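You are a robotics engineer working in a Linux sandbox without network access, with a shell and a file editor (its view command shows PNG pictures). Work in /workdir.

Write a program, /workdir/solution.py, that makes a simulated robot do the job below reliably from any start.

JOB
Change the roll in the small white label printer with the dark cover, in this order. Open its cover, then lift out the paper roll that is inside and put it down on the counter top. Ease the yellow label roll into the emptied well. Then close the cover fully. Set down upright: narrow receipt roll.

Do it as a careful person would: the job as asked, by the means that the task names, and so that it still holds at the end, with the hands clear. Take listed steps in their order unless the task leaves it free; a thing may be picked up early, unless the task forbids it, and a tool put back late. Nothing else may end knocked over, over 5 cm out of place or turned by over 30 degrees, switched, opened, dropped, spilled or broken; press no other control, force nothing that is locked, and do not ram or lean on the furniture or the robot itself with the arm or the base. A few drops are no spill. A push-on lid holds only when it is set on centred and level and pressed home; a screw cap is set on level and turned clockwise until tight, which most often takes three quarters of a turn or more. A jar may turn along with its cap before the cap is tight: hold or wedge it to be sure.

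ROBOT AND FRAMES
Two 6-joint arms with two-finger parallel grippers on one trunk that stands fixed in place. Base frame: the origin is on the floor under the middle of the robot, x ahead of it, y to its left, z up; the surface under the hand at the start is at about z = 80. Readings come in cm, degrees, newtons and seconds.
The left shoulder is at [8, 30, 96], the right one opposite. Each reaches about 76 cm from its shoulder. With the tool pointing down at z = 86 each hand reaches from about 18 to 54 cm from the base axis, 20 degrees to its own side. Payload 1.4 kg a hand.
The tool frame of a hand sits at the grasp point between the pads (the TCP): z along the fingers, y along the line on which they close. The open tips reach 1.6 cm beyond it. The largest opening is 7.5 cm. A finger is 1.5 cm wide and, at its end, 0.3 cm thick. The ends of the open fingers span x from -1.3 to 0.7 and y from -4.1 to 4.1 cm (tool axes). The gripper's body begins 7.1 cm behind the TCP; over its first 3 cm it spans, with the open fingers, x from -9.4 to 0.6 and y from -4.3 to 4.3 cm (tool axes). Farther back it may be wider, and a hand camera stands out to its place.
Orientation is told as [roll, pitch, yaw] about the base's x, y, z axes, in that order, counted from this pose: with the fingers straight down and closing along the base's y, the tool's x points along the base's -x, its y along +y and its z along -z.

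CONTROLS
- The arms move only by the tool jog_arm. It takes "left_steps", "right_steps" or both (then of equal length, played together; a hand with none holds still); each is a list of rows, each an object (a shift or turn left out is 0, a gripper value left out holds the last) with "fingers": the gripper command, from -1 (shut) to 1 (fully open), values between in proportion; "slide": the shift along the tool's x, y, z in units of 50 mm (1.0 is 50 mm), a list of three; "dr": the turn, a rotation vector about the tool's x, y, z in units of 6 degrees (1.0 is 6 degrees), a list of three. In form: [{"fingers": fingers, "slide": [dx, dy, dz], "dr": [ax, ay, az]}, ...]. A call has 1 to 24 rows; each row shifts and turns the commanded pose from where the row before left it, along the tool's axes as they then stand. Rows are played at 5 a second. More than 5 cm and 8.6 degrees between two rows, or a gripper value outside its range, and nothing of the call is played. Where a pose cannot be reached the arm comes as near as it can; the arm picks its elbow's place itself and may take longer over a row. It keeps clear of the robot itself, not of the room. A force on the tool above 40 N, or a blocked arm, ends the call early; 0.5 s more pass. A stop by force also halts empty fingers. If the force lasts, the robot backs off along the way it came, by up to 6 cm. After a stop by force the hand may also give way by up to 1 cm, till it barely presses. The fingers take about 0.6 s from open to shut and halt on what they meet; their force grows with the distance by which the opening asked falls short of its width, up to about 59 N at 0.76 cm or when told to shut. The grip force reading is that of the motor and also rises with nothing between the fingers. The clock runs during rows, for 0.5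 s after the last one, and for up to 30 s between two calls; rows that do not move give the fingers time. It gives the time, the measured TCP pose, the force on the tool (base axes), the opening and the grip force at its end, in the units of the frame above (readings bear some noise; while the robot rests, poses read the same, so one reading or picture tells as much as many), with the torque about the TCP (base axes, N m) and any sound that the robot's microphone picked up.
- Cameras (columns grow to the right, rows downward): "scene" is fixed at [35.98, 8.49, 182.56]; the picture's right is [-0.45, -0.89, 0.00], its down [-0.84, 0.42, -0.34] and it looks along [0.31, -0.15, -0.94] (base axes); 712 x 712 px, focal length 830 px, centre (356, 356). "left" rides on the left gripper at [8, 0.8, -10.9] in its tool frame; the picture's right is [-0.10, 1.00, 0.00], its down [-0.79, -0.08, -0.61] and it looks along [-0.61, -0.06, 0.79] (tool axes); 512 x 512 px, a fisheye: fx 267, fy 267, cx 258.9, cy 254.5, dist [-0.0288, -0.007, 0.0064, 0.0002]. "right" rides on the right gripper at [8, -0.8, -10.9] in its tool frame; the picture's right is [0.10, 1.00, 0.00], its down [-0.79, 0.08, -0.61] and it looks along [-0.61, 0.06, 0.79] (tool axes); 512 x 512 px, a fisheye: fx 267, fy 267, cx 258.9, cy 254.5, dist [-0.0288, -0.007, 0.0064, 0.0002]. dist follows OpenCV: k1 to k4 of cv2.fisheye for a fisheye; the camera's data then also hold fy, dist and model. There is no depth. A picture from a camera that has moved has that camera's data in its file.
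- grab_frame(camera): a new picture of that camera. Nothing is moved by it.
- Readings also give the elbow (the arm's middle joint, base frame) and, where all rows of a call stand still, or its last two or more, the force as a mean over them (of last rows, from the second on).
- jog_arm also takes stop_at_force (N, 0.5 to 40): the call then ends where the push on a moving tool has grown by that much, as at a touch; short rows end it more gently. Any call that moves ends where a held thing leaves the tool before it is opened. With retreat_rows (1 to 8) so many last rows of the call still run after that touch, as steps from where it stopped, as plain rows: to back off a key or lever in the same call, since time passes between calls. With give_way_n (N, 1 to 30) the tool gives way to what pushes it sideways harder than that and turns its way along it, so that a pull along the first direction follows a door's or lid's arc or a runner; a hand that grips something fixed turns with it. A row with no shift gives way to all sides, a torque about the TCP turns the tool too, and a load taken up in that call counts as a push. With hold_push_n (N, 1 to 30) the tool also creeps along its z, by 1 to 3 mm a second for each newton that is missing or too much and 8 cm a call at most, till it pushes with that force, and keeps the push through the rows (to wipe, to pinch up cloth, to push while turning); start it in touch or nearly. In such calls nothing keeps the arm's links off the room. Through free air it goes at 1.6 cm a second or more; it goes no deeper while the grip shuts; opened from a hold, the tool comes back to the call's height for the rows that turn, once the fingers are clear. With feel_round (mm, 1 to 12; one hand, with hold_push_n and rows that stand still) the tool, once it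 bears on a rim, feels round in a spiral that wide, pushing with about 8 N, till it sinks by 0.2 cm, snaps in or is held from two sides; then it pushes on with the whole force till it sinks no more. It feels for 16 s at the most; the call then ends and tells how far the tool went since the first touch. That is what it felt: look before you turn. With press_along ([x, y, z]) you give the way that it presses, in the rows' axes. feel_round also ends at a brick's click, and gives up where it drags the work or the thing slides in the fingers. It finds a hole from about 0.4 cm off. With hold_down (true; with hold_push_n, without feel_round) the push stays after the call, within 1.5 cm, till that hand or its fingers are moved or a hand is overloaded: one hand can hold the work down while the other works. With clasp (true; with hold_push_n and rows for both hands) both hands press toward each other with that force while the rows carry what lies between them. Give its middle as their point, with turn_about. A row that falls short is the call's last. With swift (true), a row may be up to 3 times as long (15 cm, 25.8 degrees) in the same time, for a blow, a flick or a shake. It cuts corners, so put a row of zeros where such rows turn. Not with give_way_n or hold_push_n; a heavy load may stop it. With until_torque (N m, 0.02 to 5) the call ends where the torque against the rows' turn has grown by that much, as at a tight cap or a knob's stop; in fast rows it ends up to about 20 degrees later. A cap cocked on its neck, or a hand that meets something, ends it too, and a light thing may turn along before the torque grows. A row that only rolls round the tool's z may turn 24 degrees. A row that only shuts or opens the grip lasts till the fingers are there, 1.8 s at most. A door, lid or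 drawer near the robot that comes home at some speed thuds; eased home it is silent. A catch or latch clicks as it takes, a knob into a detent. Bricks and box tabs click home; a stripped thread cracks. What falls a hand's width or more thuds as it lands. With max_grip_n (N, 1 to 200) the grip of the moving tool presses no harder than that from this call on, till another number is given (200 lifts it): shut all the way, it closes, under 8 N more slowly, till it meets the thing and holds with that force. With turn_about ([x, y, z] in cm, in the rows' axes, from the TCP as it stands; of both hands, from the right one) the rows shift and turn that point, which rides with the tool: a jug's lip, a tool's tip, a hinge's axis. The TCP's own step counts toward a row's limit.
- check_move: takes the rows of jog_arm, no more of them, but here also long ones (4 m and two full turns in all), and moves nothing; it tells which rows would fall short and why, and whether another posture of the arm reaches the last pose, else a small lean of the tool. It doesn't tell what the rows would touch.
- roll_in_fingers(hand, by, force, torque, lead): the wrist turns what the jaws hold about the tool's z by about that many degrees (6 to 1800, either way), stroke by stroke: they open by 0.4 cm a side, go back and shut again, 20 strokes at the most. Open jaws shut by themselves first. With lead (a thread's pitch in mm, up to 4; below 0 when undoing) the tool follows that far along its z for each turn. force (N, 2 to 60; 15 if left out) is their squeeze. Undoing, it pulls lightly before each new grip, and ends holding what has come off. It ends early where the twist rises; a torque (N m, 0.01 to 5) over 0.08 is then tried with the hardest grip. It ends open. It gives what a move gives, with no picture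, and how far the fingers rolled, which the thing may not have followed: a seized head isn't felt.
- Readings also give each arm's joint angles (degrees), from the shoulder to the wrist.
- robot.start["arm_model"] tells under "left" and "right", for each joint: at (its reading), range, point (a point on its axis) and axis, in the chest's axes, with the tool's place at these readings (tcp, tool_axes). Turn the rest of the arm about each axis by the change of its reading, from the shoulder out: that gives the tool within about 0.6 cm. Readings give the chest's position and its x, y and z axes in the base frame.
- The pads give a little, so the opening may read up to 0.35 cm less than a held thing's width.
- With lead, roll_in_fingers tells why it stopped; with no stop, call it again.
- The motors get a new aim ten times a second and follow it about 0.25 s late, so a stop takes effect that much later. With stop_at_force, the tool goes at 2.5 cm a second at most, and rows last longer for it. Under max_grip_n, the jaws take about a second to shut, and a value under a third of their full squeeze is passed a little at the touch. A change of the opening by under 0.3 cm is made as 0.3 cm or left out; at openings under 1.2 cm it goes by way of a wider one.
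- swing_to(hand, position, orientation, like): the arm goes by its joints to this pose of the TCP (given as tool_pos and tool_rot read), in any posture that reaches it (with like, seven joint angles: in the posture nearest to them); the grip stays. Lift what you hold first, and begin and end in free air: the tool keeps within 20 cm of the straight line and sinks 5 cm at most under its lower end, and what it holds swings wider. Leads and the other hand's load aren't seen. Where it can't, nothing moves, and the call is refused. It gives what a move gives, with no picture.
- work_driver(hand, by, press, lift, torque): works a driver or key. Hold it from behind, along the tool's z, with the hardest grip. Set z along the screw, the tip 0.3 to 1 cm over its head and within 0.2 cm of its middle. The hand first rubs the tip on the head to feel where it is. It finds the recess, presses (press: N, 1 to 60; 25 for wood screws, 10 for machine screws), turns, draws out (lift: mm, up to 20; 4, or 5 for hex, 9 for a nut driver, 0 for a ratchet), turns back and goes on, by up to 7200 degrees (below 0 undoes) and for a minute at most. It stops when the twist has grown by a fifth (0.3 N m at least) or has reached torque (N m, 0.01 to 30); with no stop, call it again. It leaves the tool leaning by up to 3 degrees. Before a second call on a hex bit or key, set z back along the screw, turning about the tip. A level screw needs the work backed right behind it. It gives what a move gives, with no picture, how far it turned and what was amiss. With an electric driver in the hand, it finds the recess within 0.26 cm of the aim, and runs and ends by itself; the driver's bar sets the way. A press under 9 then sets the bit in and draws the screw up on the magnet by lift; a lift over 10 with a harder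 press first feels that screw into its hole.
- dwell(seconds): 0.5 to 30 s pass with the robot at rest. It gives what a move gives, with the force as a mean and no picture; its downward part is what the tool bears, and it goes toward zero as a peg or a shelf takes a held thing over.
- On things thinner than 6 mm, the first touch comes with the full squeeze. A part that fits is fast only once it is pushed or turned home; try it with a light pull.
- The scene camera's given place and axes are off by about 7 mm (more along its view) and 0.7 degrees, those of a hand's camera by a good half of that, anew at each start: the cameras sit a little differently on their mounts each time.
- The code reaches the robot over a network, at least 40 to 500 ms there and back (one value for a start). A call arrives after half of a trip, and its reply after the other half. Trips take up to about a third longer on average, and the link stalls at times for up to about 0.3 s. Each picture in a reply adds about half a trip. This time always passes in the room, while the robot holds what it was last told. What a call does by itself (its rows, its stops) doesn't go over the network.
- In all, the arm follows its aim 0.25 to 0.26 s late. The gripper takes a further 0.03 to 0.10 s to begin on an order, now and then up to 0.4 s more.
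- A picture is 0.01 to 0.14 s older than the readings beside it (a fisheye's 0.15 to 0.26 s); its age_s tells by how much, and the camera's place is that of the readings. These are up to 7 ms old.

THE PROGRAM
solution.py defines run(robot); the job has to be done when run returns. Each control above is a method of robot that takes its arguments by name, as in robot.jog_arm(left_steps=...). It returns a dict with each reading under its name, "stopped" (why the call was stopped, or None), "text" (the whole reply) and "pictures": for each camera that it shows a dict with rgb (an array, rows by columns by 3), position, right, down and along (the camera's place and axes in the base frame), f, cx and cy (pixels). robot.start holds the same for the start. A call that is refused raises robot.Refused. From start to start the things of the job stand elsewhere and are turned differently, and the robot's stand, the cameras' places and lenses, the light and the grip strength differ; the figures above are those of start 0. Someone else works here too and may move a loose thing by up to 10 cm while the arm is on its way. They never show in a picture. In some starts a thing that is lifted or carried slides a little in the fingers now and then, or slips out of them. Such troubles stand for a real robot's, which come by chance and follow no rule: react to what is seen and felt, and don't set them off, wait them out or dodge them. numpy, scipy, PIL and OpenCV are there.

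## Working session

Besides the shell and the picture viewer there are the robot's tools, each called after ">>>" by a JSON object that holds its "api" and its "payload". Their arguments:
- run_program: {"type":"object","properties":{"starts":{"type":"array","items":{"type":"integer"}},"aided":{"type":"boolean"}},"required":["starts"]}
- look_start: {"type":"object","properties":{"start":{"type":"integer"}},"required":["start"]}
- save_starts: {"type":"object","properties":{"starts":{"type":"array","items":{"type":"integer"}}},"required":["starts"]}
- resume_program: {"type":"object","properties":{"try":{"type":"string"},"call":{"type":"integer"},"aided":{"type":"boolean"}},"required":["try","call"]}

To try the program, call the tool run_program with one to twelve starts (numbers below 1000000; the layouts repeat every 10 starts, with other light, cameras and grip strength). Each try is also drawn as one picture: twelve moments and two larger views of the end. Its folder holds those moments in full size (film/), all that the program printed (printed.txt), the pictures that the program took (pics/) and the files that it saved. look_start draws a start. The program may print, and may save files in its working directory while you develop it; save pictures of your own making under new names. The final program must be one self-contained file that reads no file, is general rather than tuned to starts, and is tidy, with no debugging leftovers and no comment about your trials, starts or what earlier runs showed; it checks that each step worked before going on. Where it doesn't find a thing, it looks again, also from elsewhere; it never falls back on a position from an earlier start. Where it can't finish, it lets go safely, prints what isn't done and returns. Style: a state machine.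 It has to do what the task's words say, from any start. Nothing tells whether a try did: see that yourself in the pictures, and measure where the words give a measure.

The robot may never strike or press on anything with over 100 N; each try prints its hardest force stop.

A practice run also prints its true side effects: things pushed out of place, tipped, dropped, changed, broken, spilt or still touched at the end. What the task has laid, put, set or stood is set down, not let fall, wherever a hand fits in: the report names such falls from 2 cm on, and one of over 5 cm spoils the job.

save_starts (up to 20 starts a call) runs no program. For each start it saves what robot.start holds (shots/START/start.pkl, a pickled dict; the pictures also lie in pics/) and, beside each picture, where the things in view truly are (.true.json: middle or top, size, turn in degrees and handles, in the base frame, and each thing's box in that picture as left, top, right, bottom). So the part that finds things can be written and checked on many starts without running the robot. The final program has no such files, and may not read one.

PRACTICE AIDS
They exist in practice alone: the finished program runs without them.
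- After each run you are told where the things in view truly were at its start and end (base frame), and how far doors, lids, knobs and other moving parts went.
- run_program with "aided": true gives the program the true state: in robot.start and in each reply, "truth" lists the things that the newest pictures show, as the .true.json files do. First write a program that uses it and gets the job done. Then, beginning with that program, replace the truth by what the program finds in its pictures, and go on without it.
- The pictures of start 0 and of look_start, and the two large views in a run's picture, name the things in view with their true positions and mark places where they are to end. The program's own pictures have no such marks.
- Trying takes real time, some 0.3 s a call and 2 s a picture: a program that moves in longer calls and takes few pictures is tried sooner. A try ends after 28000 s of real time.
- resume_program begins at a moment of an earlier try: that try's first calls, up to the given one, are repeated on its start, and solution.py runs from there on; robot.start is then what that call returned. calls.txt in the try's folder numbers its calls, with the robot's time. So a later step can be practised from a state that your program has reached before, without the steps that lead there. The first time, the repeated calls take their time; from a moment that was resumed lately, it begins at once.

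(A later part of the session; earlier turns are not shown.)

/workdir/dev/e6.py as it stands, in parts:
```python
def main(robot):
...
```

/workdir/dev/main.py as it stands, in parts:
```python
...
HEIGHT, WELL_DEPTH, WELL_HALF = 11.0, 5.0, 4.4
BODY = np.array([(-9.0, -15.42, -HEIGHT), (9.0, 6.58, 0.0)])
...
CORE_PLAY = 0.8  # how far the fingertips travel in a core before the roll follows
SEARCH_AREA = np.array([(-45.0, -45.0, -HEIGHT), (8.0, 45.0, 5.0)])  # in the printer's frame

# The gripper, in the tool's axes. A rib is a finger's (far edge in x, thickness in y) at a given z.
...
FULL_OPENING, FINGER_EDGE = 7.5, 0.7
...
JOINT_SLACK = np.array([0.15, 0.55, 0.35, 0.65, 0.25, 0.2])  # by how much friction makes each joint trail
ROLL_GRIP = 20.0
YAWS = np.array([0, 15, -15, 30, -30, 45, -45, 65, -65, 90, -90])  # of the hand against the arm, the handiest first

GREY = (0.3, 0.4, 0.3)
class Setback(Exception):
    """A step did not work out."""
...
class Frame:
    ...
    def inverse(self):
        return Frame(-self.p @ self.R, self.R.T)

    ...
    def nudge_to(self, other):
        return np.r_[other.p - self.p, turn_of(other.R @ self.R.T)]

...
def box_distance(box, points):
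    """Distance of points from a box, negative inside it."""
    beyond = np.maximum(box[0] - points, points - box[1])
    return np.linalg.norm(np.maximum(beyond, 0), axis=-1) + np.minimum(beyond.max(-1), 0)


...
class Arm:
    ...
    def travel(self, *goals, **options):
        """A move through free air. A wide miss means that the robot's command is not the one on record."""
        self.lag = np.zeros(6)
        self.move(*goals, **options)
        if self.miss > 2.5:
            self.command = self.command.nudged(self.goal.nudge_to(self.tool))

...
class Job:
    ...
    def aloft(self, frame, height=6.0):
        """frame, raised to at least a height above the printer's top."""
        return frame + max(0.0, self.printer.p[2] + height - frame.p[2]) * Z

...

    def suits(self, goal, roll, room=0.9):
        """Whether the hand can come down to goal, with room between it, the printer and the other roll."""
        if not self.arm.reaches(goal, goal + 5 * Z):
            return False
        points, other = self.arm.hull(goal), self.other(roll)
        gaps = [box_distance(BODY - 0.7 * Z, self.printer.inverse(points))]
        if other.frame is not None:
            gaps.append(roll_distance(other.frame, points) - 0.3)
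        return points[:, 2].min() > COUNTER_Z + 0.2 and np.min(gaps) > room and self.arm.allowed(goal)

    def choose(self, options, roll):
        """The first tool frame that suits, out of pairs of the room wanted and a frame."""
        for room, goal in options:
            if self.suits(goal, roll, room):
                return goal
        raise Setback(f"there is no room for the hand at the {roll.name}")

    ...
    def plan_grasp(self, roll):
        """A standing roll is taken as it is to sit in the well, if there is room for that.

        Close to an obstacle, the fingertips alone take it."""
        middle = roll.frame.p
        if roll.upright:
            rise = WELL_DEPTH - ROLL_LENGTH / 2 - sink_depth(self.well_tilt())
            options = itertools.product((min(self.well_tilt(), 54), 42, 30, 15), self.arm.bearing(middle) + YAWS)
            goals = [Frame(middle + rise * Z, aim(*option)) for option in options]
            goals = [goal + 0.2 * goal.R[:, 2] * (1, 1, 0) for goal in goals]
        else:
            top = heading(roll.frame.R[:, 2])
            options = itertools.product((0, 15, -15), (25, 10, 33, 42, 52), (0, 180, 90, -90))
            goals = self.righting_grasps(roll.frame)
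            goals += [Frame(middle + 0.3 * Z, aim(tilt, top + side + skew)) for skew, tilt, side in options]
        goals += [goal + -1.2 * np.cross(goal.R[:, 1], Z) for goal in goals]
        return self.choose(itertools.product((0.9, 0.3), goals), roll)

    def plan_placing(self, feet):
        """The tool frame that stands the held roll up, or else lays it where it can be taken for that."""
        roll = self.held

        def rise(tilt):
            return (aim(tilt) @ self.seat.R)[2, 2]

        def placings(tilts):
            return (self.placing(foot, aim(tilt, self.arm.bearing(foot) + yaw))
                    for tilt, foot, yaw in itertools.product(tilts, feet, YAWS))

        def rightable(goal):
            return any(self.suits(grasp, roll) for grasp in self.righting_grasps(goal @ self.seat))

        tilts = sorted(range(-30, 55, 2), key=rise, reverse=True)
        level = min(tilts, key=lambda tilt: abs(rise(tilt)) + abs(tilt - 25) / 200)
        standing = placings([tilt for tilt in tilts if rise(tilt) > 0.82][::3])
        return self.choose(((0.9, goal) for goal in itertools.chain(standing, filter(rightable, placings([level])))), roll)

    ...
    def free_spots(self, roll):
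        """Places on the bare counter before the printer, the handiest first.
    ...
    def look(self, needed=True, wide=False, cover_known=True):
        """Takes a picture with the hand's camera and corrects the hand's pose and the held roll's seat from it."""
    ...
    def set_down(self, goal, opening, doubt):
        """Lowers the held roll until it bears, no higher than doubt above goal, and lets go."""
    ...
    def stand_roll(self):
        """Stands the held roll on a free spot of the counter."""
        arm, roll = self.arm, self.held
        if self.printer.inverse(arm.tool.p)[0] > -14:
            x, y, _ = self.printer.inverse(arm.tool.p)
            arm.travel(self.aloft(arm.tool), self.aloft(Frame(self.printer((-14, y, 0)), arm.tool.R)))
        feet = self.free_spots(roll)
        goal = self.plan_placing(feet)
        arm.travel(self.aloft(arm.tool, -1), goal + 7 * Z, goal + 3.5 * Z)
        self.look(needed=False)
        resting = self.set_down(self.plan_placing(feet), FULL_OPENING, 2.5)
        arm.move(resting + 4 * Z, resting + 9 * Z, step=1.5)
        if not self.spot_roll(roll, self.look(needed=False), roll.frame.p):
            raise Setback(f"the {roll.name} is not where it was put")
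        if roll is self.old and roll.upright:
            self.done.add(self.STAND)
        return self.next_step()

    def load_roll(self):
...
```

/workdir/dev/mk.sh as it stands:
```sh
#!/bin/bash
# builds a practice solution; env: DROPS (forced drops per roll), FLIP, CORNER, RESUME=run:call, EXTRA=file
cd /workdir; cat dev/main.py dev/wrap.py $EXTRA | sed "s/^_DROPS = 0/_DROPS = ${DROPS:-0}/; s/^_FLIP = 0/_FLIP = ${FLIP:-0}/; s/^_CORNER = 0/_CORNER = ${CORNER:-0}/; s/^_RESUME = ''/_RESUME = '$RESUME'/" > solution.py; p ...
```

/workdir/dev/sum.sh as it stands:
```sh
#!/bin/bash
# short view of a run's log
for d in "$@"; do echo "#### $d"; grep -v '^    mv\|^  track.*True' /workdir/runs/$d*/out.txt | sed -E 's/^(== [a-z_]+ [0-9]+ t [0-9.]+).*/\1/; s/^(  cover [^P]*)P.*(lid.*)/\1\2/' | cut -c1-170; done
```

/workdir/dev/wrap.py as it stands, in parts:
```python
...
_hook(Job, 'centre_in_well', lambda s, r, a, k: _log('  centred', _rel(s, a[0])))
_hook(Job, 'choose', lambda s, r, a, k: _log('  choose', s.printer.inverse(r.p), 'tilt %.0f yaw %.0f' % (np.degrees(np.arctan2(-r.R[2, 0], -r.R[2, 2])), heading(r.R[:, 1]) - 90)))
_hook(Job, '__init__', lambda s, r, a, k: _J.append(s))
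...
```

View /tmp/lay.png

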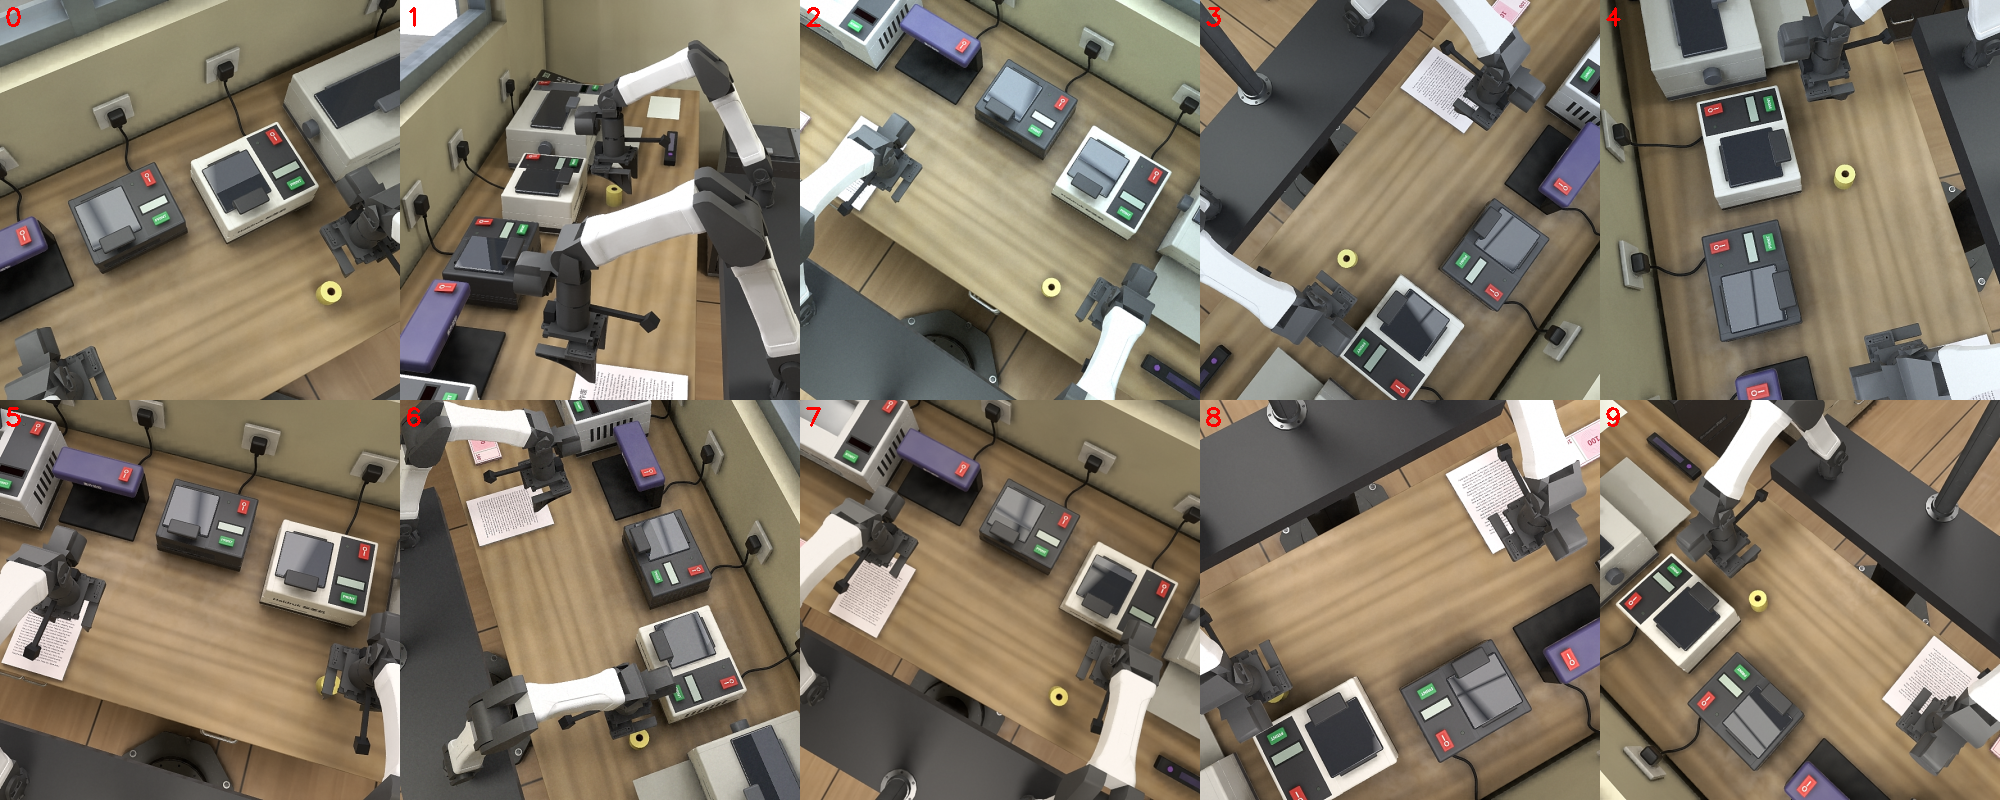

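```bash
cd /workdir; sleep 30; cat /tmp/a.txt; python3 - <<'EOF'
s=open('dev/main.py').read()
def rep(a,b):
    global s
    assert s.count(a)==1,(s.count(a),a)
    s=s.replace(a,b)
rep('''    def choose(self, options, roll):
        """The first tool frame that suits, out of pairs of the room wanted and a frame."""
        for room, goal in options:
            if self.suits(goal, roll, room):
                return goal
''','''    def choose(self, goals, roll, rooms=(ROOM,)):
        """The first of some tool frames that suits, with as much room as can be had."""
        for room in rooms:
            for goal in goals:
                if self.suits(goal, roll, room):
                    return goal
''')
rep('def suits(self, goal, roll, room=0.9):','def suits(self, goal, roll, room=ROOM):')
rep('with room between it, the printer and the other roll.','with room left to the appliances and the other roll.')
rep('box_distance(BODY - 0.7 * Z, self.printer.inverse(points))','box_distance(APPLIANCES, self.printer.inverse(points))')
rep('self.choose(itertools.product((0.9, 0.3), goals), roll)','self.choose(goals, roll, (ROOM, ROOM / 3))')
rep('self.choose(((0.9, goal) for goal in itertools.chain(standing, filter(rightable, placings([level])))), roll)','self.choose(itertools.chain(standing, filter(rightable, placings([level]))), roll)')
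rep('''SEARCH_AREA = np.array([(-45.0, -45.0, -HEIGHT), (8.0, 45.0, 5.0)])  # in the printer's frame
''','''
# In the printer's frame: where a roll may be, and the row that the printer shares with other appliances.
SEARCH_AREA = np.array([(-45.0, -45.0, -HEIGHT), (8.0, 45.0, 5.0)])
APPLIANCES = np.array([(-9.0, -60.0, -HEIGHT), (9.0, 60.0, -0.7)])
''')
rep('''ROLL_GRIP = 20.0
''','''ROLL_GRIP = 20.0
ROOM = 0.9  # to be left round the hand
''')
rep('''        feet = self.free_spots(roll)
        goal = self.plan_placing(feet)
        arm.travel(self.aloft(arm.tool, -1), goal + 7 * Z, goal + 3.5 * Z)
        self.look(needed=False)
        resting = self.set_down(self.plan_placing(feet), FULL_OPENING, 2.5)
''','''        feet = self.free_spots(roll)
        goal = self.plan_placing(feet)
        for _ in range(3):
            arm.travel(self.aloft(arm.tool, -1), goal + 7 * Z, goal + 3.5 * Z)
            self.look(needed=False)
            planned, goal = goal, self.plan_placing(feet)
            if np.all(np.abs(planned.nudge_to(goal)) < (2, 2, 2, 12, 12, 12)):
                break
        else:
            raise Setback(f"the {roll.name} does not keep its seat in the fingers")
        resting = self.set_down(goal, FULL_OPENING, 2.5)
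''')
open('dev/main.py','w').write(s)
EOF
sed -i "s/_hook(Job, 'choose', lambda s, r, a, k: _log('  choose', /_hook(Job, 'choose', lambda s, r, a, k: _log('  choose', len(s.robot.calls), /" dev/wrap.py; DROPS=1 dev/mk.sh
```

```text
(no output)
```

```bash
ps aux | grep t19 | head -3; cat /tmp/a.txt; cd /workdir/dev; timeout 500 python3 -u t19.py 0 2
```

```text
agent     6058  0.0  0.0   4320  2664 ?        S    04:41   0:00 grep t19
layout 0 [ 66.1 -15.   91. ] yellow [-28.5  -7.7  -8.9] feet 46
Counter({1: 42, 2: 18}) worst 0.7
layout 2 [ 72.  -11.3  91. ] yellow [-28.9  -5.9  -8.7] feet 49
   fail [-12.2  -3.6  -8.8] -4 there is no room for the hand at the old roll
   fail [-12.2  -7.5  -8.8] 43 there is no room for the hand at the old roll
   fail [-14.1   9.3  -8.8] -30 there is no room for the hand at the old roll
Counter({1: 26, 2: 25, 'fail': 3}) worst 14.3
```

>>> {"api": "run_program", "payload": {"starts": [40,44,62,46,47,49], "aided": true}}

```text
start 40: the program ran to its end; ended at 217 s after 153 calls; force stops 0; side effects: receipt printer roll tipped; receipt printer roll was dropped, not set down; narrow receipt roll was let fall 12 cm into its place; picture: runs/032_start40/film.png
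truly, at the start (base frame, cm): label printer lid middle [65.6, -15.6, 92.2], turned to -0.0 degrees (shut 0.0, open 79.0); narrow receipt roll middle [67.0, -15.6, 88.2], turned 90.0 degrees; sales counter top top [59.5, 25.0, 80.0], turned -90.0 degrees; yellow label roll middle [38.4, -23.1, 82.2], turned -30.0 degrees; label printer well top [67.0, -15.6, 86.0], turned -90.0 degrees; bundle of void invoices middle [38.5, 37.0, 80.3], turned -90.0 degrees; label printer print key middle [60.8, -26.4, 91.7], slid to -0.0 (shut 0.0, open 0.4); label printer middle [67.0, -20.0, 85.5], turned -90.0 degrees; fresh ribbon cassette middle [35.5, -59.0, 81.4], turned -90.0 degrees; label printer power switch middle [72.5, -27.9, 91.5], turned to -7.0 degrees (shut -7.0, open 7.0); wad of banknotes middle [37.5, 63.0, 80.5], turned -90.0 degrees; banknote counter start key middle [64.3, 52.6, 95.7], slid to -0.0 (shut 0.0, open 0.4); sales counter third upper drawer middle [42.9, -8.5, 61.9], slid to 0.0 (shut 0.0, open 28.5); uv note checker power switch middle [74.7, 28.0, 94.5], turned to -7.0 degrees (shut -7.0, open 7.0); uv note checker middle [71.8, 35.0, 87.0], turned -90.0 degrees; receipt printer lid middle [71.1, 11.9, 90.2], turned to -0.0 degrees (shut 0.0, open 79.0)
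truly, at the end (base frame, cm): label printer lid middle [72.3, -15.5, 98.7], turned to 83.7 degrees (shut 0.0, open 79.0); narrow receipt roll middle [47.6, -15.2, 82.0], turned 89.0 degrees; sales counter top top [59.5, 25.0, 80.0], turned -90.0 degrees; yellow label roll middle [38.4, -23.1, 82.2], turned -30.0 degrees; label printer well top [67.0, -15.5, 86.0], turned -90.0 degrees; bundle of void invoices middle [38.5, 37.0, 80.3], turned -90.0 degrees; label printer print key middle [60.8, -26.4, 91.8], slid to -0.0 (shut 0.0, open 0.4); label printer power switch middle [72.5, -27.9, 91.5], turned to -7.0 degrees (shut -7.0, open 7.0); label printer middle [67.0, -20.0, 85.5], turned -90.0 degrees; receipt printer print key middle [67.3, 2.1, 89.7], slid to -0.0 (shut 0.0, open 0.4); receipt printer power switch middle [77.0, 0.6, 89.5], turned to -7.0 degrees (shut -7.0, open 7.0); wad of banknotes middle [37.5, 63.0, 80.5], turned -90.0 degrees; banknote counter start key middle [64.3, 52.6, 95.7], slid to -0.0 (shut 0.0, open 0.4); label printer cord middle [84.6, -26.3, 83.7]; dot matrix invoice printer lid middle [70.8, -52.8, 95.0], turned to -0.0 degrees (shut 0.0, open 79.0); uv note checker power switch middle [74.7, 28.0, 94.5], turned to -7.0 degrees (shut -7.0, open 7.0)
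truly, parts that move: label printer lid turns from 0 (shut) to 79 (open) degrees: -0 at the start, -0 to 83.7 on the way, 83.7 at the end; label printer print key slides from 0 (shut) to 4 (open) mm: -0 at the start, -0 to -0 on the way, -0 at the end; label printer power switch turns from -7 (shut) to 7 (open) degrees: -7 at the start, -7 to -7 on the way, -7 at the end; banknote counter start key slides from 0 (shut) to 4 (open) mm: -0 at the start, -0 to -0 on the way, -0 at the end; sales counter third upper drawer slides from 0 (shut) to 285 (open) mm: 0 at the start, 0 to 0 on the way, 0 at the end; uv note checker power switch turns from -7 (shut) to 7 (open) degrees: -7 at the start, -7 to -7 on the way, -7 at the end; receipt printer lid turns from 0 (shut) to 79 (open) degrees: -0 at the start, -0 to -0 on the way, -0 at the end; dot matrix invoice printer lid turns from 0 (shut) to 79 (open) degrees: -0 at the start, -0 to -0 on the way, -0 at the end
stand_roll: the move was cut short (injected drop)
recover: the old roll is not in the fingers
take_roll: the old roll is not where it was
take_roll: the old roll is not where it was
take_roll: the old roll is not where it was
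take_roll: the old roll is not where it was
take_roll: the old roll is not where it was
take_roll: the old roll is not where it was
take_roll: the old roll is not where it was
Not done: stand the old roll on the counter; put the yellow roll into the well; close the cover

start 44: the program ran to its end; ended at 331 s after 168 calls; force stops 0; side effects: none; picture: runs/032_start44/film.png
truly, at the start (base frame, cm): label printer lid middle [60.6, -15.6, 92.2], turned to -0.0 degrees (shut 0.0, open 79.0); narrow receipt roll middle [62.0, -15.6, 88.2], turned 90.0 degrees; sales counter top top [54.5, 25.0, 80.0], turned -90.0 degrees; yellow label roll middle [43.0, -9.8, 82.2], turned -70.0 degrees; label printer well top [62.0, -15.6, 86.0], turned -90.0 degrees; bundle of void invoices middle [33.5, 37.0, 80.3], turned -90.0 degrees; label printer print key middle [55.8, -26.4, 91.7], slid to -0.0 (shut 0.0, open 0.4); label printer middle [62.0, -20.0, 85.5], turned -90.0 degrees; label printer power switch middle [67.5, -27.9, 91.5], turned to -7.0 degrees (shut -7.0, open 7.0); uv note checker power switch middle [69.7, 28.0, 94.5], turned to -7.0 degrees (shut -7.0, open 7.0); uv note checker middle [66.8, 35.0, 87.0], turned -90.0 degrees; banknote counter start key middle [59.3, 52.6, 95.7], slid to -0.0 (shut 0.0, open 0.4); fresh ribbon cassette middle [30.5, -59.0, 81.4], turned -90.0 degrees; receipt printer lid middle [66.1, 11.9, 90.2], turned to -0.0 degrees (shut 0.0, open 79.0); wad of banknotes middle [32.5, 63.0, 80.5], turned -90.0 degrees; dot matrix invoice printer lid middle [65.8, -52.8, 95.0], turned to -0.0 degrees (shut 0.0, open 79.0)
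truly, at the end (base frame, cm): label printer lid middle [60.6, -15.6, 92.2], turned to -0.0 degrees (shut 0.0, open 79.0); narrow receipt roll middle [42.5, 11.7, 82.2], turned 144.0 degrees; sales counter top top [54.5, 25.0, 80.0], turned -90.0 degrees; yellow label roll middle [62.4, -15.7, 88.2], turned -109.0 degrees; label printer well top [62.0, -15.6, 86.0], turned -90.0 degrees; bundle of void invoices middle [33.5, 37.0, 80.3], turned -90.0 degrees; receipt printer print key middle [62.3, 2.1, 89.7], slid to -0.0 (shut 0.0, open 0.4); receipt printer lid middle [66.1, 11.9, 90.2], turned to -0.0 degrees (shut 0.0, open 79.0); receipt printer middle [67.5, 8.0, 84.5], turned -90.0 degrees; uv note checker power switch middle [69.7, 28.0, 94.5], turned to -7.0 degrees (shut -7.0, open 7.0); uv note checker middle [66.8, 35.0, 87.0], turned -90.0 degrees; banknote counter start key middle [59.3, 52.6, 95.7], slid to -0.0 (shut 0.0, open 0.4); receipt printer power switch middle [72.0, 0.6, 89.5], turned to -7.0 degrees (shut -7.0, open 7.0); wad of banknotes middle [32.5, 63.0, 80.5], turned -90.0 degrees; label printer middle [62.0, -20.0, 85.5], turned -90.0 degrees; label printer print key middle [55.8, -26.4, 91.8], slid to -0.0 (shut 0.0, open 0.4)
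truly, parts that move: label printer lid turns from 0 (shut) to 79 (open) degrees: -0 at the start, -0 to 83.8 on the way, -0 at the end; label printer print key slides from 0 (shut) to 4 (open) mm: -0 at the start, -0 to -0 on the way, -0 at the end; label printer power switch turns from -7 (shut) to 7 (open) degrees: -7 at the start, -7 to -7 on the way, -7 at the end; uv note checker power switch turns from -7 (shut) to 7 (open) degrees: -7 at the start, -7 to -7 on the way, -7 at the end; banknote counter start key slides from 0 (shut) to 4 (open) mm: -0 at the start, -0 to -0 on the way, -0 at the end; receipt printer lid turns from 0 (shut) to 79 (open) degrees: -0 at the start, -0 to -0 on the way, -0 at the end; dot matrix invoice printer lid turns from 0 (shut) to 79 (open) degrees: -0 at the start, -0 to -0 on the way, -0 at the end; receipt printer print key slides from 0 (shut) to 4 (open) mm: -0 at the start, -0 to -0 on the way, -0 at the end
take_roll: the move was cut short (injected drop)
recover: the old roll is not in the fingers
load_roll: the move was cut short (injected drop)
recover: the yellow roll is not in the fingers
The roll is changed and the cover is shut.

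start 62: the program ran to its end; ended at 302 s after 254 calls; force stops 0; side effects: receipt printer roll tipped; receipt printer roll is still touched; picture: runs/032_start62/film.png
truly, at the start (base frame, cm): label printer lid middle [70.6, -10.6, 92.2], turned to -0.0 degrees (shut 0.0, open 79.0); narrow receipt roll middle [72.0, -10.6, 88.2], turned 90.0 degrees; sales counter top top [64.5, 30.0, 80.0], turned -90.0 degrees; yellow label roll middle [42.8, -16.3, 82.2], turned -121.0 degrees; bundle of void invoices middle [43.5, 42.0, 80.3], turned -90.0 degrees; fresh ribbon cassette middle [40.5, -54.0, 81.4], turned -90.0 degrees; label printer print key middle [65.8, -21.4, 91.7], slid to -0.0 (shut 0.0, open 0.4); label printer middle [72.0, -15.0, 85.5], turned -90.0 degrees; sales counter third upper drawer middle [47.9, -3.5, 61.9], slid to 0.0 (shut 0.0, open 28.5); label printer power switch middle [77.5, -22.9, 91.5], turned to -7.0 degrees (shut -7.0, open 7.0); receipt printer lid middle [76.1, 16.9, 90.2], turned to -0.0 degrees (shut 0.0, open 79.0); wad of banknotes middle [42.5, 68.0, 80.5], turned -90.0 degrees; receipt printer print key middle [72.3, 7.1, 89.7], slid to -0.0 (shut 0.0, open 0.4); uv note checker power switch middle [79.7, 33.0, 94.5], turned to -7.0 degrees (shut -7.0, open 7.0); dot matrix invoice printer lid middle [75.8, -47.8, 95.0], turned to -0.0 degrees (shut 0.0, open 79.0); banknote counter start key middle [69.3, 57.6, 95.7], slid to -0.0 (shut 0.0, open 0.4)
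truly, at the end (base frame, cm): label printer lid middle [77.2, -10.5, 98.7], turned to 82.7 degrees (shut 0.0, open 79.0); narrow receipt roll middle [53.6, -11.4, 109.3], turned 93.0 degrees; sales counter top top [64.5, 30.0, 80.0], turned -90.0 degrees; yellow label roll middle [42.8, -16.3, 82.2], turned -121.0 degrees; label printer well top [72.0, -10.5, 86.0], turned -90.0 degrees; bundle of void invoices middle [43.5, 42.0, 80.3], turned -90.0 degrees; label printer print key middle [65.8, -21.4, 91.8], slid to -0.0 (shut 0.0, open 0.4); label printer middle [72.0, -15.0, 85.5], turned -90.0 degrees; label printer power switch middle [77.5, -22.9, 91.5], turned to -7.0 degrees (shut -7.0, open 7.0); receipt printer print key middle [72.3, 7.1, 89.7], slid to -0.0 (shut 0.0, open 0.4); receipt printer lid middle [76.1, 16.9, 90.2], turned to -0.0 degrees (shut 0.0, open 79.0); receipt printer power switch middle [82.0, 5.6, 89.5], turned to -7.0 degrees (shut -7.0, open 7.0); wad of banknotes middle [42.5, 68.0, 80.5], turned -90.0 degrees; uv note checker power switch middle [79.7, 33.0, 94.5], turned to -7.0 degrees (shut -7.0, open 7.0); banknote counter start key middle [69.3, 57.6, 95.7], slid to -0.0 (shut 0.0, open 0.4); uv note checker middle [76.8, 40.0, 87.0], turned -90.0 degrees
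truly, parts that move: label printer lid turns from 0 (shut) to 79 (open) degrees: -0 at the start, -0 to 82.9 on the way, 82.7 at the end; label printer print key slides from 0 (shut) to 4 (open) mm: -0 at the start, -0 to -0 on the way, -0 at the end; sales counter third upper drawer slides from 0 (shut) to 285 (open) mm: 0 at the start, 0 to 0 on the way, 0 at the end; label printer power switch turns from -7 (shut) to 7 (open) degrees: -7 at the start, -7 to -7 on the way, -7 at the end; receipt printer lid turns from 0 (shut) to 79 (open) degrees: -0 at the start, -0 to -0 on the way, -0 at the end; receipt printer print key slides from 0 (shut) to 4 (open) mm: -0 at the start, -0 to -0 on the way, -0 at the end; uv note checker power switch turns from -7 (shut) to 7 (open) degrees: -7 at the start, -7 to -7 on the way, -7 at the end; dot matrix invoice printer lid turns from 0 (shut) to 79 (open) degrees: -0 at the start, -0 to -0 on the way, -0 at the end
take_roll: the move was cut short (injected drop)
recover: the old roll is not in the fingers
stand_roll: there is no room for the hand at the old roll
stand_roll: there is no room for the hand at the old roll
stand_roll: there is no room for the hand at the old roll
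stand_roll: there is no room for the hand at the old roll
stand_roll: there is no room for the hand at the old roll
stand_roll: there is no room for the hand at the old roll
stand_roll: there is no room for the hand at the old roll
stand_roll: there is no room for the hand at the old roll
give_up: there is no room for the hand at the old roll
Not done: stand the old roll on the counter; put the yellow roll into the well; close the cover

start 46: the program ran to its end; ended at 260 s after 159 calls; force stops 0; side effects: none; picture: runs/032_start46/film.png
truly, at the start (base frame, cm): label printer lid middle [60.6, -20.6, 92.2], turned to -0.0 degrees (shut 0.0, open 79.0); narrow receipt roll middle [62.0, -20.6, 88.2], turned 90.0 degrees; sales counter top top [54.5, 20.0, 80.0], turned -90.0 degrees; yellow label roll middle [45.2, -36.9, 82.2], turned -126.0 degrees; label printer well top [62.0, -20.6, 86.0], turned -90.0 degrees; bundle of void invoices middle [33.5, 32.0, 80.3], turned -90.0 degrees; label printer print key middle [55.8, -31.4, 91.7], slid to -0.0 (shut 0.0, open 0.4); label printer middle [62.0, -25.0, 85.5], turned -90.0 degrees; banknote counter start key middle [59.3, 47.6, 95.7], slid to -0.0 (shut 0.0, open 0.4); label printer power switch middle [67.5, -32.9, 91.5], turned to -7.0 degrees (shut -7.0, open 7.0); wad of banknotes middle [32.5, 58.0, 80.5], turned -90.0 degrees; uv note checker middle [66.8, 30.0, 87.0], turned -90.0 degrees; uv note checker power switch middle [69.7, 23.0, 94.5], turned to -7.0 degrees (shut -7.0, open 7.0); receipt printer lid middle [66.1, 6.9, 90.2], turned to -0.0 degrees (shut 0.0, open 79.0); receipt printer print key middle [62.3, -2.9, 89.7], slid to -0.0 (shut 0.0, open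 0.4); fresh ribbon cassette middle [30.5, -64.0, 81.4], turned -90.0 degrees
truly, at the end (base frame, cm): label printer lid middle [60.6, -20.6, 92.2], turned to -0.0 degrees (shut 0.0, open 79.0); narrow receipt roll middle [42.1, -12.6, 82.2], turned 97.0 degrees; sales counter top top [54.5, 20.0, 80.0], turned -90.0 degrees; label printer well top [62.0, -20.6, 86.0], turned -90.0 degrees; bundle of void invoices middle [33.5, 32.0, 80.3], turned -90.0 degrees; receipt printer print key middle [62.3, -2.9, 89.7], slid to -0.0 (shut 0.0, open 0.4); label printer print key middle [55.8, -31.4, 91.8], slid to -0.0 (shut 0.0, open 0.4); banknote counter start key middle [59.3, 47.6, 95.7], slid to -0.0 (shut 0.0, open 0.4); label printer middle [62.0, -25.0, 85.5], turned -90.0 degrees; wad of banknotes middle [32.5, 58.0, 80.5], turned -90.0 degrees; uv note checker middle [66.8, 30.0, 87.0], turned -90.0 degrees; uv note checker power switch middle [69.7, 23.0, 94.5], turned to -7.0 degrees (shut -7.0, open 7.0); receipt printer lid middle [66.1, 6.9, 90.2], turned to -0.0 degrees (shut 0.0, open 79.0); receipt printer power switch middle [72.0, -4.4, 89.5], turned to -7.0 degrees (shut -7.0, open 7.0); receipt printer middle [67.5, 3.0, 84.5], turned -90.0 degrees; label printer power switch middle [67.5, -32.9, 91.5], turned to -7.0 degrees (shut -7.0, open 7.0)
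truly, parts that move: label printer lid turns from 0 (shut) to 79 (open) degrees: -0 at the start, -0 to 83.7 on the way, -0 at the end; label printer print key slides from 0 (shut) to 4 (open) mm: -0 at the start, -0 to -0 on the way, -0 at the end; banknote counter start key slides from 0 (shut) to 4 (open) mm: -0 at the start, -0 to -0 on the way, -0 at the end; label printer power switch turns from -7 (shut) to 7 (open) degrees: -7 at the start, -7 to -7 on the way, -7 at the end; uv note checker power switch turns from -7 (shut) to 7 (open) degrees: -7 at the start, -7 to -7 on the way, -7 at the end; receipt printer lid turns from 0 (shut) to 79 (open) degrees: -0 at the start, -0 to -0 on the way, -0 at the end; receipt printer print key slides from 0 (shut) to 4 (open) mm: -0 at the start, -0 to -0 on the way, -0 at the end; receipt printer power switch turns from -7 (shut) to 7 (open) degrees: -7 at the start, -7 to -7 on the way, -7 at the end
stand_roll: the move was cut short (injected drop)
recover: the old roll is not in the fingers
load_roll: the move was cut short (injected drop)
recover: the yellow roll is not in the fingers
The roll is changed and the cover is shut.

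start 47: the program ran to its end; ended at 300 s after 175 calls; force stops 0; side effects: receipt printer roll tipped; picture: runs/032_start47/film.png
truly, at the start (base frame, cm): label printer lid middle [60.6, -20.6, 92.2], turned to -0.0 degrees (shut 0.0, open 79.0); narrow receipt roll middle [62.0, -20.6, 88.2], turned 90.0 degrees; sales counter top top [54.5, 20.0, 80.0], turned -90.0 degrees; yellow label roll middle [32.9, -24.2, 82.2], turned 13.0 degrees; label printer well top [62.0, -20.6, 86.0], turned -90.0 degrees; bundle of void invoices middle [33.5, 32.0, 80.3], turned -90.0 degrees; label printer middle [62.0, -25.0, 85.5], turned -90.0 degrees; banknote counter start key middle [59.3, 47.6, 95.7], slid to -0.0 (shut 0.0, open 0.4); label printer power switch middle [67.5, -32.9, 91.5], turned to -7.0 degrees (shut -7.0, open 7.0); uv note checker middle [66.8, 30.0, 87.0], turned -90.0 degrees; wad of banknotes middle [32.5, 58.0, 80.5], turned -90.0 degrees; uv note checker power switch middle [69.7, 23.0, 94.5], turned to -7.0 degrees (shut -7.0, open 7.0); receipt printer lid middle [66.1, 6.9, 90.2], turned to -0.0 degrees (shut 0.0, open 79.0); receipt printer print key middle [62.3, -2.9, 89.7], slid to -0.0 (shut 0.0, open 0.4); fresh ribbon cassette middle [30.5, -64.0, 81.4], turned -90.0 degrees; dot matrix invoice printer lid middle [65.8, -57.8, 95.0], turned to -0.0 degrees (shut 0.0, open 79.0)
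truly, at the end (base frame, cm): 
truly, parts that move: label printer lid turns from 0 (shut) to 79 (open) degrees: -0 at the start, -0 to 82.9 on the way, 82.9 at the end; banknote counter start key slides from 0 (shut) to 4 (open) mm: -0 at the start, -0 to -0 on the way, -0 at the end; label printer power switch turns from -7 (shut) to 7 (open) degrees: -7 at the start, -7 to -7 on the way, -7 at the end; uv note checker power switch turns from -7 (shut) to 7 (open) degrees: -7 at the start, -7 to -7 on the way, -7 at the end; receipt printer lid turns from 0 (shut) to 79 (open) degrees: -0 at the start, -0 to -0 on the way, -0 at the end; receipt printer print key slides from 0 (shut) to 4 (open) mm: -0 at the start, -0 to -0 on the way, -0 at the end; dot matrix invoice printer lid turns from 0 (shut) to 79 (open) degrees: -0 at the start, -0 to -0 on the way, -0 at the end; receipt printer power switch turns from -7 (shut) to 7 (open) degrees: -7 at the start, -7 to -7 on the way, -7 at the end
stand_roll: the move was cut short (injected drop)
recover: the old roll is not in the fingers
load_roll: the move was cut short (injected drop)
recover: the yellow roll is not in the fingers
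The roll is changed and the cover is shut.

start 49: the program ran to its end; ended at 361 s after 223 calls; force stops 0; side effects: none; picture: runs/032_start49/film.png
truly, at the start (base frame, cm): label printer lid middle [60.6, -25.6, 92.2], turned to -0.0 degrees (shut 0.0, open 79.0); narrow receipt roll middle [62.0, -25.6, 88.2], turned 90.0 degrees; sales counter top top [54.5, 15.0, 80.0], turned -90.0 degrees; yellow label roll middle [46.4, -19.1, 82.2], turned -130.0 degrees; label printer well top [62.0, -25.6, 86.0], turned -90.0 degrees; bundle of void invoices middle [33.5, 27.0, 80.3], turned -90.0 degrees; label printer middle [62.0, -30.0, 85.5], turned -90.0 degrees; banknote counter start key middle [59.3, 42.6, 95.7], slid to -0.0 (shut 0.0, open 0.4); wad of banknotes middle [32.5, 53.0, 80.5], turned -90.0 degrees; label printer power switch middle [67.5, -37.9, 91.5], turned to -7.0 degrees (shut -7.0, open 7.0); uv note checker middle [66.8, 25.0, 87.0], turned -90.0 degrees; receipt printer print key middle [62.3, -7.9, 89.7], slid to -0.0 (shut 0.0, open 0.4); uv note checker power switch middle [69.7, 18.0, 94.5], turned to -7.0 degrees (shut -7.0, open 7.0); banknote counter middle [67.5, 53.0, 90.5], turned -90.0 degrees; banknote counter power switch middle [75.0, 41.1, 95.5], turned to -7.0 degrees (shut -7.0, open 7.0); receipt printer power switch middle [72.0, -9.4, 89.5], turned to -7.0 degrees (shut -7.0, open 7.0)
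truly, at the end (base frame, cm): label printer lid middle [60.6, -25.6, 92.2], turned to -0.0 degrees (shut 0.0, open 79.0); narrow receipt roll middle [41.5, 0.1, 82.2], turned 109.0 degrees; sales counter top top [54.5, 15.0, 80.0], turned -90.0 degrees; yellow label roll middle [62.5, -25.6, 88.2], turned -68.0 degrees; label printer well top [62.0, -25.6, 86.0], turned -90.0 degrees; bundle of void invoices middle [33.5, 27.0, 80.3], turned -90.0 degrees; receipt printer print key middle [62.3, -7.9, 89.7], slid to -0.0 (shut 0.0, open 0.4); banknote counter start key middle [59.3, 42.6, 95.7], slid to -0.0 (shut 0.0, open 0.4); wad of banknotes middle [32.5, 53.0, 80.5], turned -90.0 degrees; receipt printer lid middle [66.1, 1.9, 90.2], turned to -0.0 degrees (shut 0.0, open 79.0); receipt printer middle [67.5, -2.0, 84.5], turned -90.0 degrees; uv note checker middle [66.8, 25.0, 87.0], turned -90.0 degrees; uv note checker power switch middle [69.7, 18.0, 94.5], turned to -7.0 degrees (shut -7.0, open 7.0); receipt printer power switch middle [72.0, -9.4, 89.5], turned to -7.0 degrees (shut -7.0, open 7.0); banknote counter middle [67.5, 53.0, 90.5], turned -90.0 degrees; banknote counter power switch middle [75.0, 41.1, 95.5], turned to -7.0 degrees (shut -7.0, open 7.0)
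truly, parts that move: label printer lid turns from 0 (shut) to 79 (open) degrees: -0 at the start, -0 to 83.2 on the way, -0 at the end; banknote counter start key slides from 0 (shut) to 4 (open) mm: -0 at the start, -0 to -0 on the way, -0 at the end; label printer power switch turns from -7 (shut) to 7 (open) degrees: -7 at the start, -7 to -7 on the way, -7 at the end; receipt printer print key slides from 0 (shut) to 4 (open) mm: -0 at the start, -0 to -0 on the way, -0 at the end; uv note checker power switch turns from -7 (shut) to 7 (open) degrees: -7 at the start, -7 to -7 on the way, -7 at the end; banknote counter power switch turns from -7 (shut) to 7 (open) degrees: -7 at the start, -7 to -7 on the way, -7 at the end; receipt printer power switch turns from -7 (shut) to 7 (open) degrees: -7 at the start, -7 to -7 on the way, -7 at the end; receipt printer lid turns from 0 (shut) to 79 (open) degrees: -0 at the start, -0 to -0 on the way, -0 at the end
stand_roll: the move was cut short (injected drop)
recover: the old roll is not in the fingers
load_roll: the move was cut short (injected drop)
recover: the yellow roll is not in the fingers
stand_roll: the yellow roll is not where it was put
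The roll is changed and the cover is shut.
```

```bash
cd /workdir; dev/sum.sh 032_start47; tail -3 runs/032_start47/calls.txt; ls runs/032_start47; cat runs/032_start47/printed.txt
```

```text
#### 032_start47
== survey 0 t 0
  cover 0.3 0.55/31 lid -0.0
== pry_cover 5 t 8.9
  cover 11.1 0.55/30 lid 11.2
== swing_cover 16 t 24.4
  cover 83.0 0.57/40 lid 82.9
== take_roll 31 t 51.4
  spot 33 old roll hand True 0.92/36 [0.1 0.0 -2.7] up true [0.0 -0.1 -2.8] tilt 0
  spot 36 old roll hand True 1.00/19 [0.0 0.0 -2.7] up true [0.0 -0.1 -2.8] tilt 0
== stand_roll 41 t 69.8
DROP old roll [-14.2 -0.2 5.7]
PRINT stand_roll: the move was cut short (injected drop)
== recover 42 t 74.6
PRINT recover: the old roll is not in the fingers
== recover 42 t 74.6
== survey 44 t 77.8
  cover 82.9 0.71/50 lid 82.9
== take_roll 49 t 83.9
  spot 51 old roll hand True 1.00/58 [-12.0 -2.2 -9.0] LYING -17 true [-12.1 -2.2 -9.0] tilt 90
  choose 52 [-13.1 -1.8 -8.7] tilt 42 yaw -18
  spot 55 old roll hand True 0.98/59 [-12.0 -2.3 -8.9] LYING -17 true [-12.1 -2.2 -9.0] tilt 90
  spot 57 old roll hand True 0.95/57 [-11.9 -2.2 -9.0] LYING -17 true [-12.1 -2.2 -9.0] tilt 90
== stand_roll 61 t 105.2
  spot 63 yellow roll scene False 0.37/17 true [-29.1 -3.6 -8.8] tilt 0
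  choose 65 [-16.9 10.6 -8.7] tilt 42 yaw -266
  seat 67 [-1.0 0.0 1.0] 131 -> [-0.6 -0.1 0.6] 133 0.85/51 [-16.7 11.4 -4.9] true [-16.9 12.0 -4.9] tilt 91
  track 67 False 0.72/21 [-0.6 -1.0 -1.2 -4.0 3.9 0.2]
  choose 69 [-17.0 11.2 -8.7] tilt 42 yaw -266
  track 75 False 0.86/19 [-0.6 -1.0 -1.2 -4.0 3.9 0.2]
  spot 75 old roll hand True 0.95/57 [-17.1 12.8 -8.9] LYING 93 true [-17.1 12.7 -9.0] tilt 90
== take_roll 75 t 124.6
  spot 77 old roll hand True 0.83/10 [-17.1 12.6 -8.9] LYING 93 true [-17.1 12.7 -9.0] tilt 90
  choose 78 [-17.1 12.6 -8.6] tilt -18 yaw -266
  track 81 False 0.52/17 [-0.7 -1.5 -0.7 -5.4 2.7 0.8]
  spot 81 old roll hand True 0.85/39 [-17.7 12.7 -9.4] LYING 93 true [-17.1 12.7 -9.0] tilt 90
  spot 83 old roll hand True 0.87/40 [-16.9 12.5 -9.2] LYING 93 true [-17.1 12.7 -9.0] tilt 90
== stand_roll 87 t 147.4
  spot 88 yellow roll scene True 0.98/59 [-29.0 -3.7 -8.9] up true [-29.1 -3.6 -8.8] tilt 0
  choose 89 [-17.0 12.0 -8.2] tilt 54 yaw 29
  seat 91 [0.0 0.0 -0.0] 72 -> None 0.35/16 None true [-17.4 12.8 -6.3] tilt 162
  choose 92 [-17.0 12.0 -8.2] tilt 54 yaw 29
  spot 98 old roll hand True 0.83/50 [-15.9 12.2 -8.7] up true [-15.7 12.7 -8.4] tilt 168
== take_roll 98 t 163.3
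  spot 100 yellow roll hand True 0.78/47 [-28.7 -3.4 -9.6] up true [-29.1 -3.6 -8.8] tilt 0
  choose 101 [-28.6 -3.4 -8.4] tilt 50 yaw 27
  spot 104 yellow roll hand True 0.82/49 [-28.9 -3.7 -8.6] up true [-29.1 -3.6 -8.8] tilt 0
  spot 106 yellow roll hand True 0.95/57 [-28.8 -3.6 -8.7] up true [-29.1 -3.6 -8.8] tilt 0
== load_roll 110 t 184.4
  seat 111 [0.7 -0.0 0.6] 47 -> [0.7 -0.0 0.7] 46 0.79/33 [-28.9 -3.5 -5.7] true [-29.1 -3.6 -8.8] tilt 0
DROP yellow roll [-18.5 -0.9 5.1]
PRINT load_roll: the move was cut short (injected drop)
== recover 112 t 190.2
PRINT recover: the yellow roll is not in the fingers
== recover 112 t 190.2
== survey 114 t 193.7
  cover 82.7 0.60/42 lid 82.9
== take_roll 119 t 200.0
  spot 121 yellow roll hand True 0.67/40 [-22.5 -1.9 -8.9] up true [-29.1 -3.6 -8.8] tilt 0
  choose 122 [-22.3 -1.9 -7.7] tilt 50 yaw 12
  spot 125 yellow roll hand True 0.83/50 [-22.2 -1.9 -9.0] up true [-29.1 -3.6 -8.8] tilt 0
  spot 127 yellow roll hand True 0.87/52 [-22.3 -1.9 -9.0] up true [-29.1 -3.6 -8.8] tilt 0
== load_roll 130 t 218.4
  seat 131 [1.1 -0.0 0.7] 50 -> [1.2 -0.0 0.6] 49 0.88/37 [-22.6 -2.0 -6.2] true [-29.1 -3.6 -8.8] tilt 0
  seat 133 [1.2 -0.0 0.6] 49 -> [1.2 -0.1 0.5] 49 0.88/37 [-4.7 0.1 6.1] true [-29.1 -3.6 -8.8] tilt 0
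  seat 135 [1.2 -0.1 0.5] 49 -> [1.2 -0.1 0.6] 49 0.88/37 [-0.1 0.1 3.5] true [-29.1 -3.6 -8.8] tilt 0
  spot 144 yellow roll hand True 0.88/35 [0.5 0.0 -2.8] up true [-29.1 -3.6 -8.8] tilt 0
  cover 82.8 0.63/44 lid 82.9
== draw_cover 146 t 242.6
  cover 2.8 0.60/33 lid 82.9
== latch_cover 152 t 261.3
   ! 164 ['heard: click']
  cover 0.3 0.57/32 lid 82.9
== check 170 t 294.2
  spot 172 old roll hand True 0.82/49 [-15.9 12.4 -8.8] up true [-15.7 12.7 -8.4] tilt 168
PRINT The roll is changed and the cover is shut.
END P[62.0,-25.0,85.5]/0.0 W[46.3,-7.9,82.6]/168 Y[32.9,-24.2,82.2]/0 lid 82.9 cpu 13 calls 173
173 298.1 s jog_arm
174 298.3 s grab_frame
175 300.2 s jog_arm
calls.txt
film
film.png
out.txt
pics
printed.txt
rec.pkl
solution.py
stand_roll: the move was cut short (injected drop)
recover: the old roll is not in the fingers
load_roll: the move was cut short (injected drop)
recover: the yellow roll is not in the fingers
The roll is changed and the cover is shut.
```

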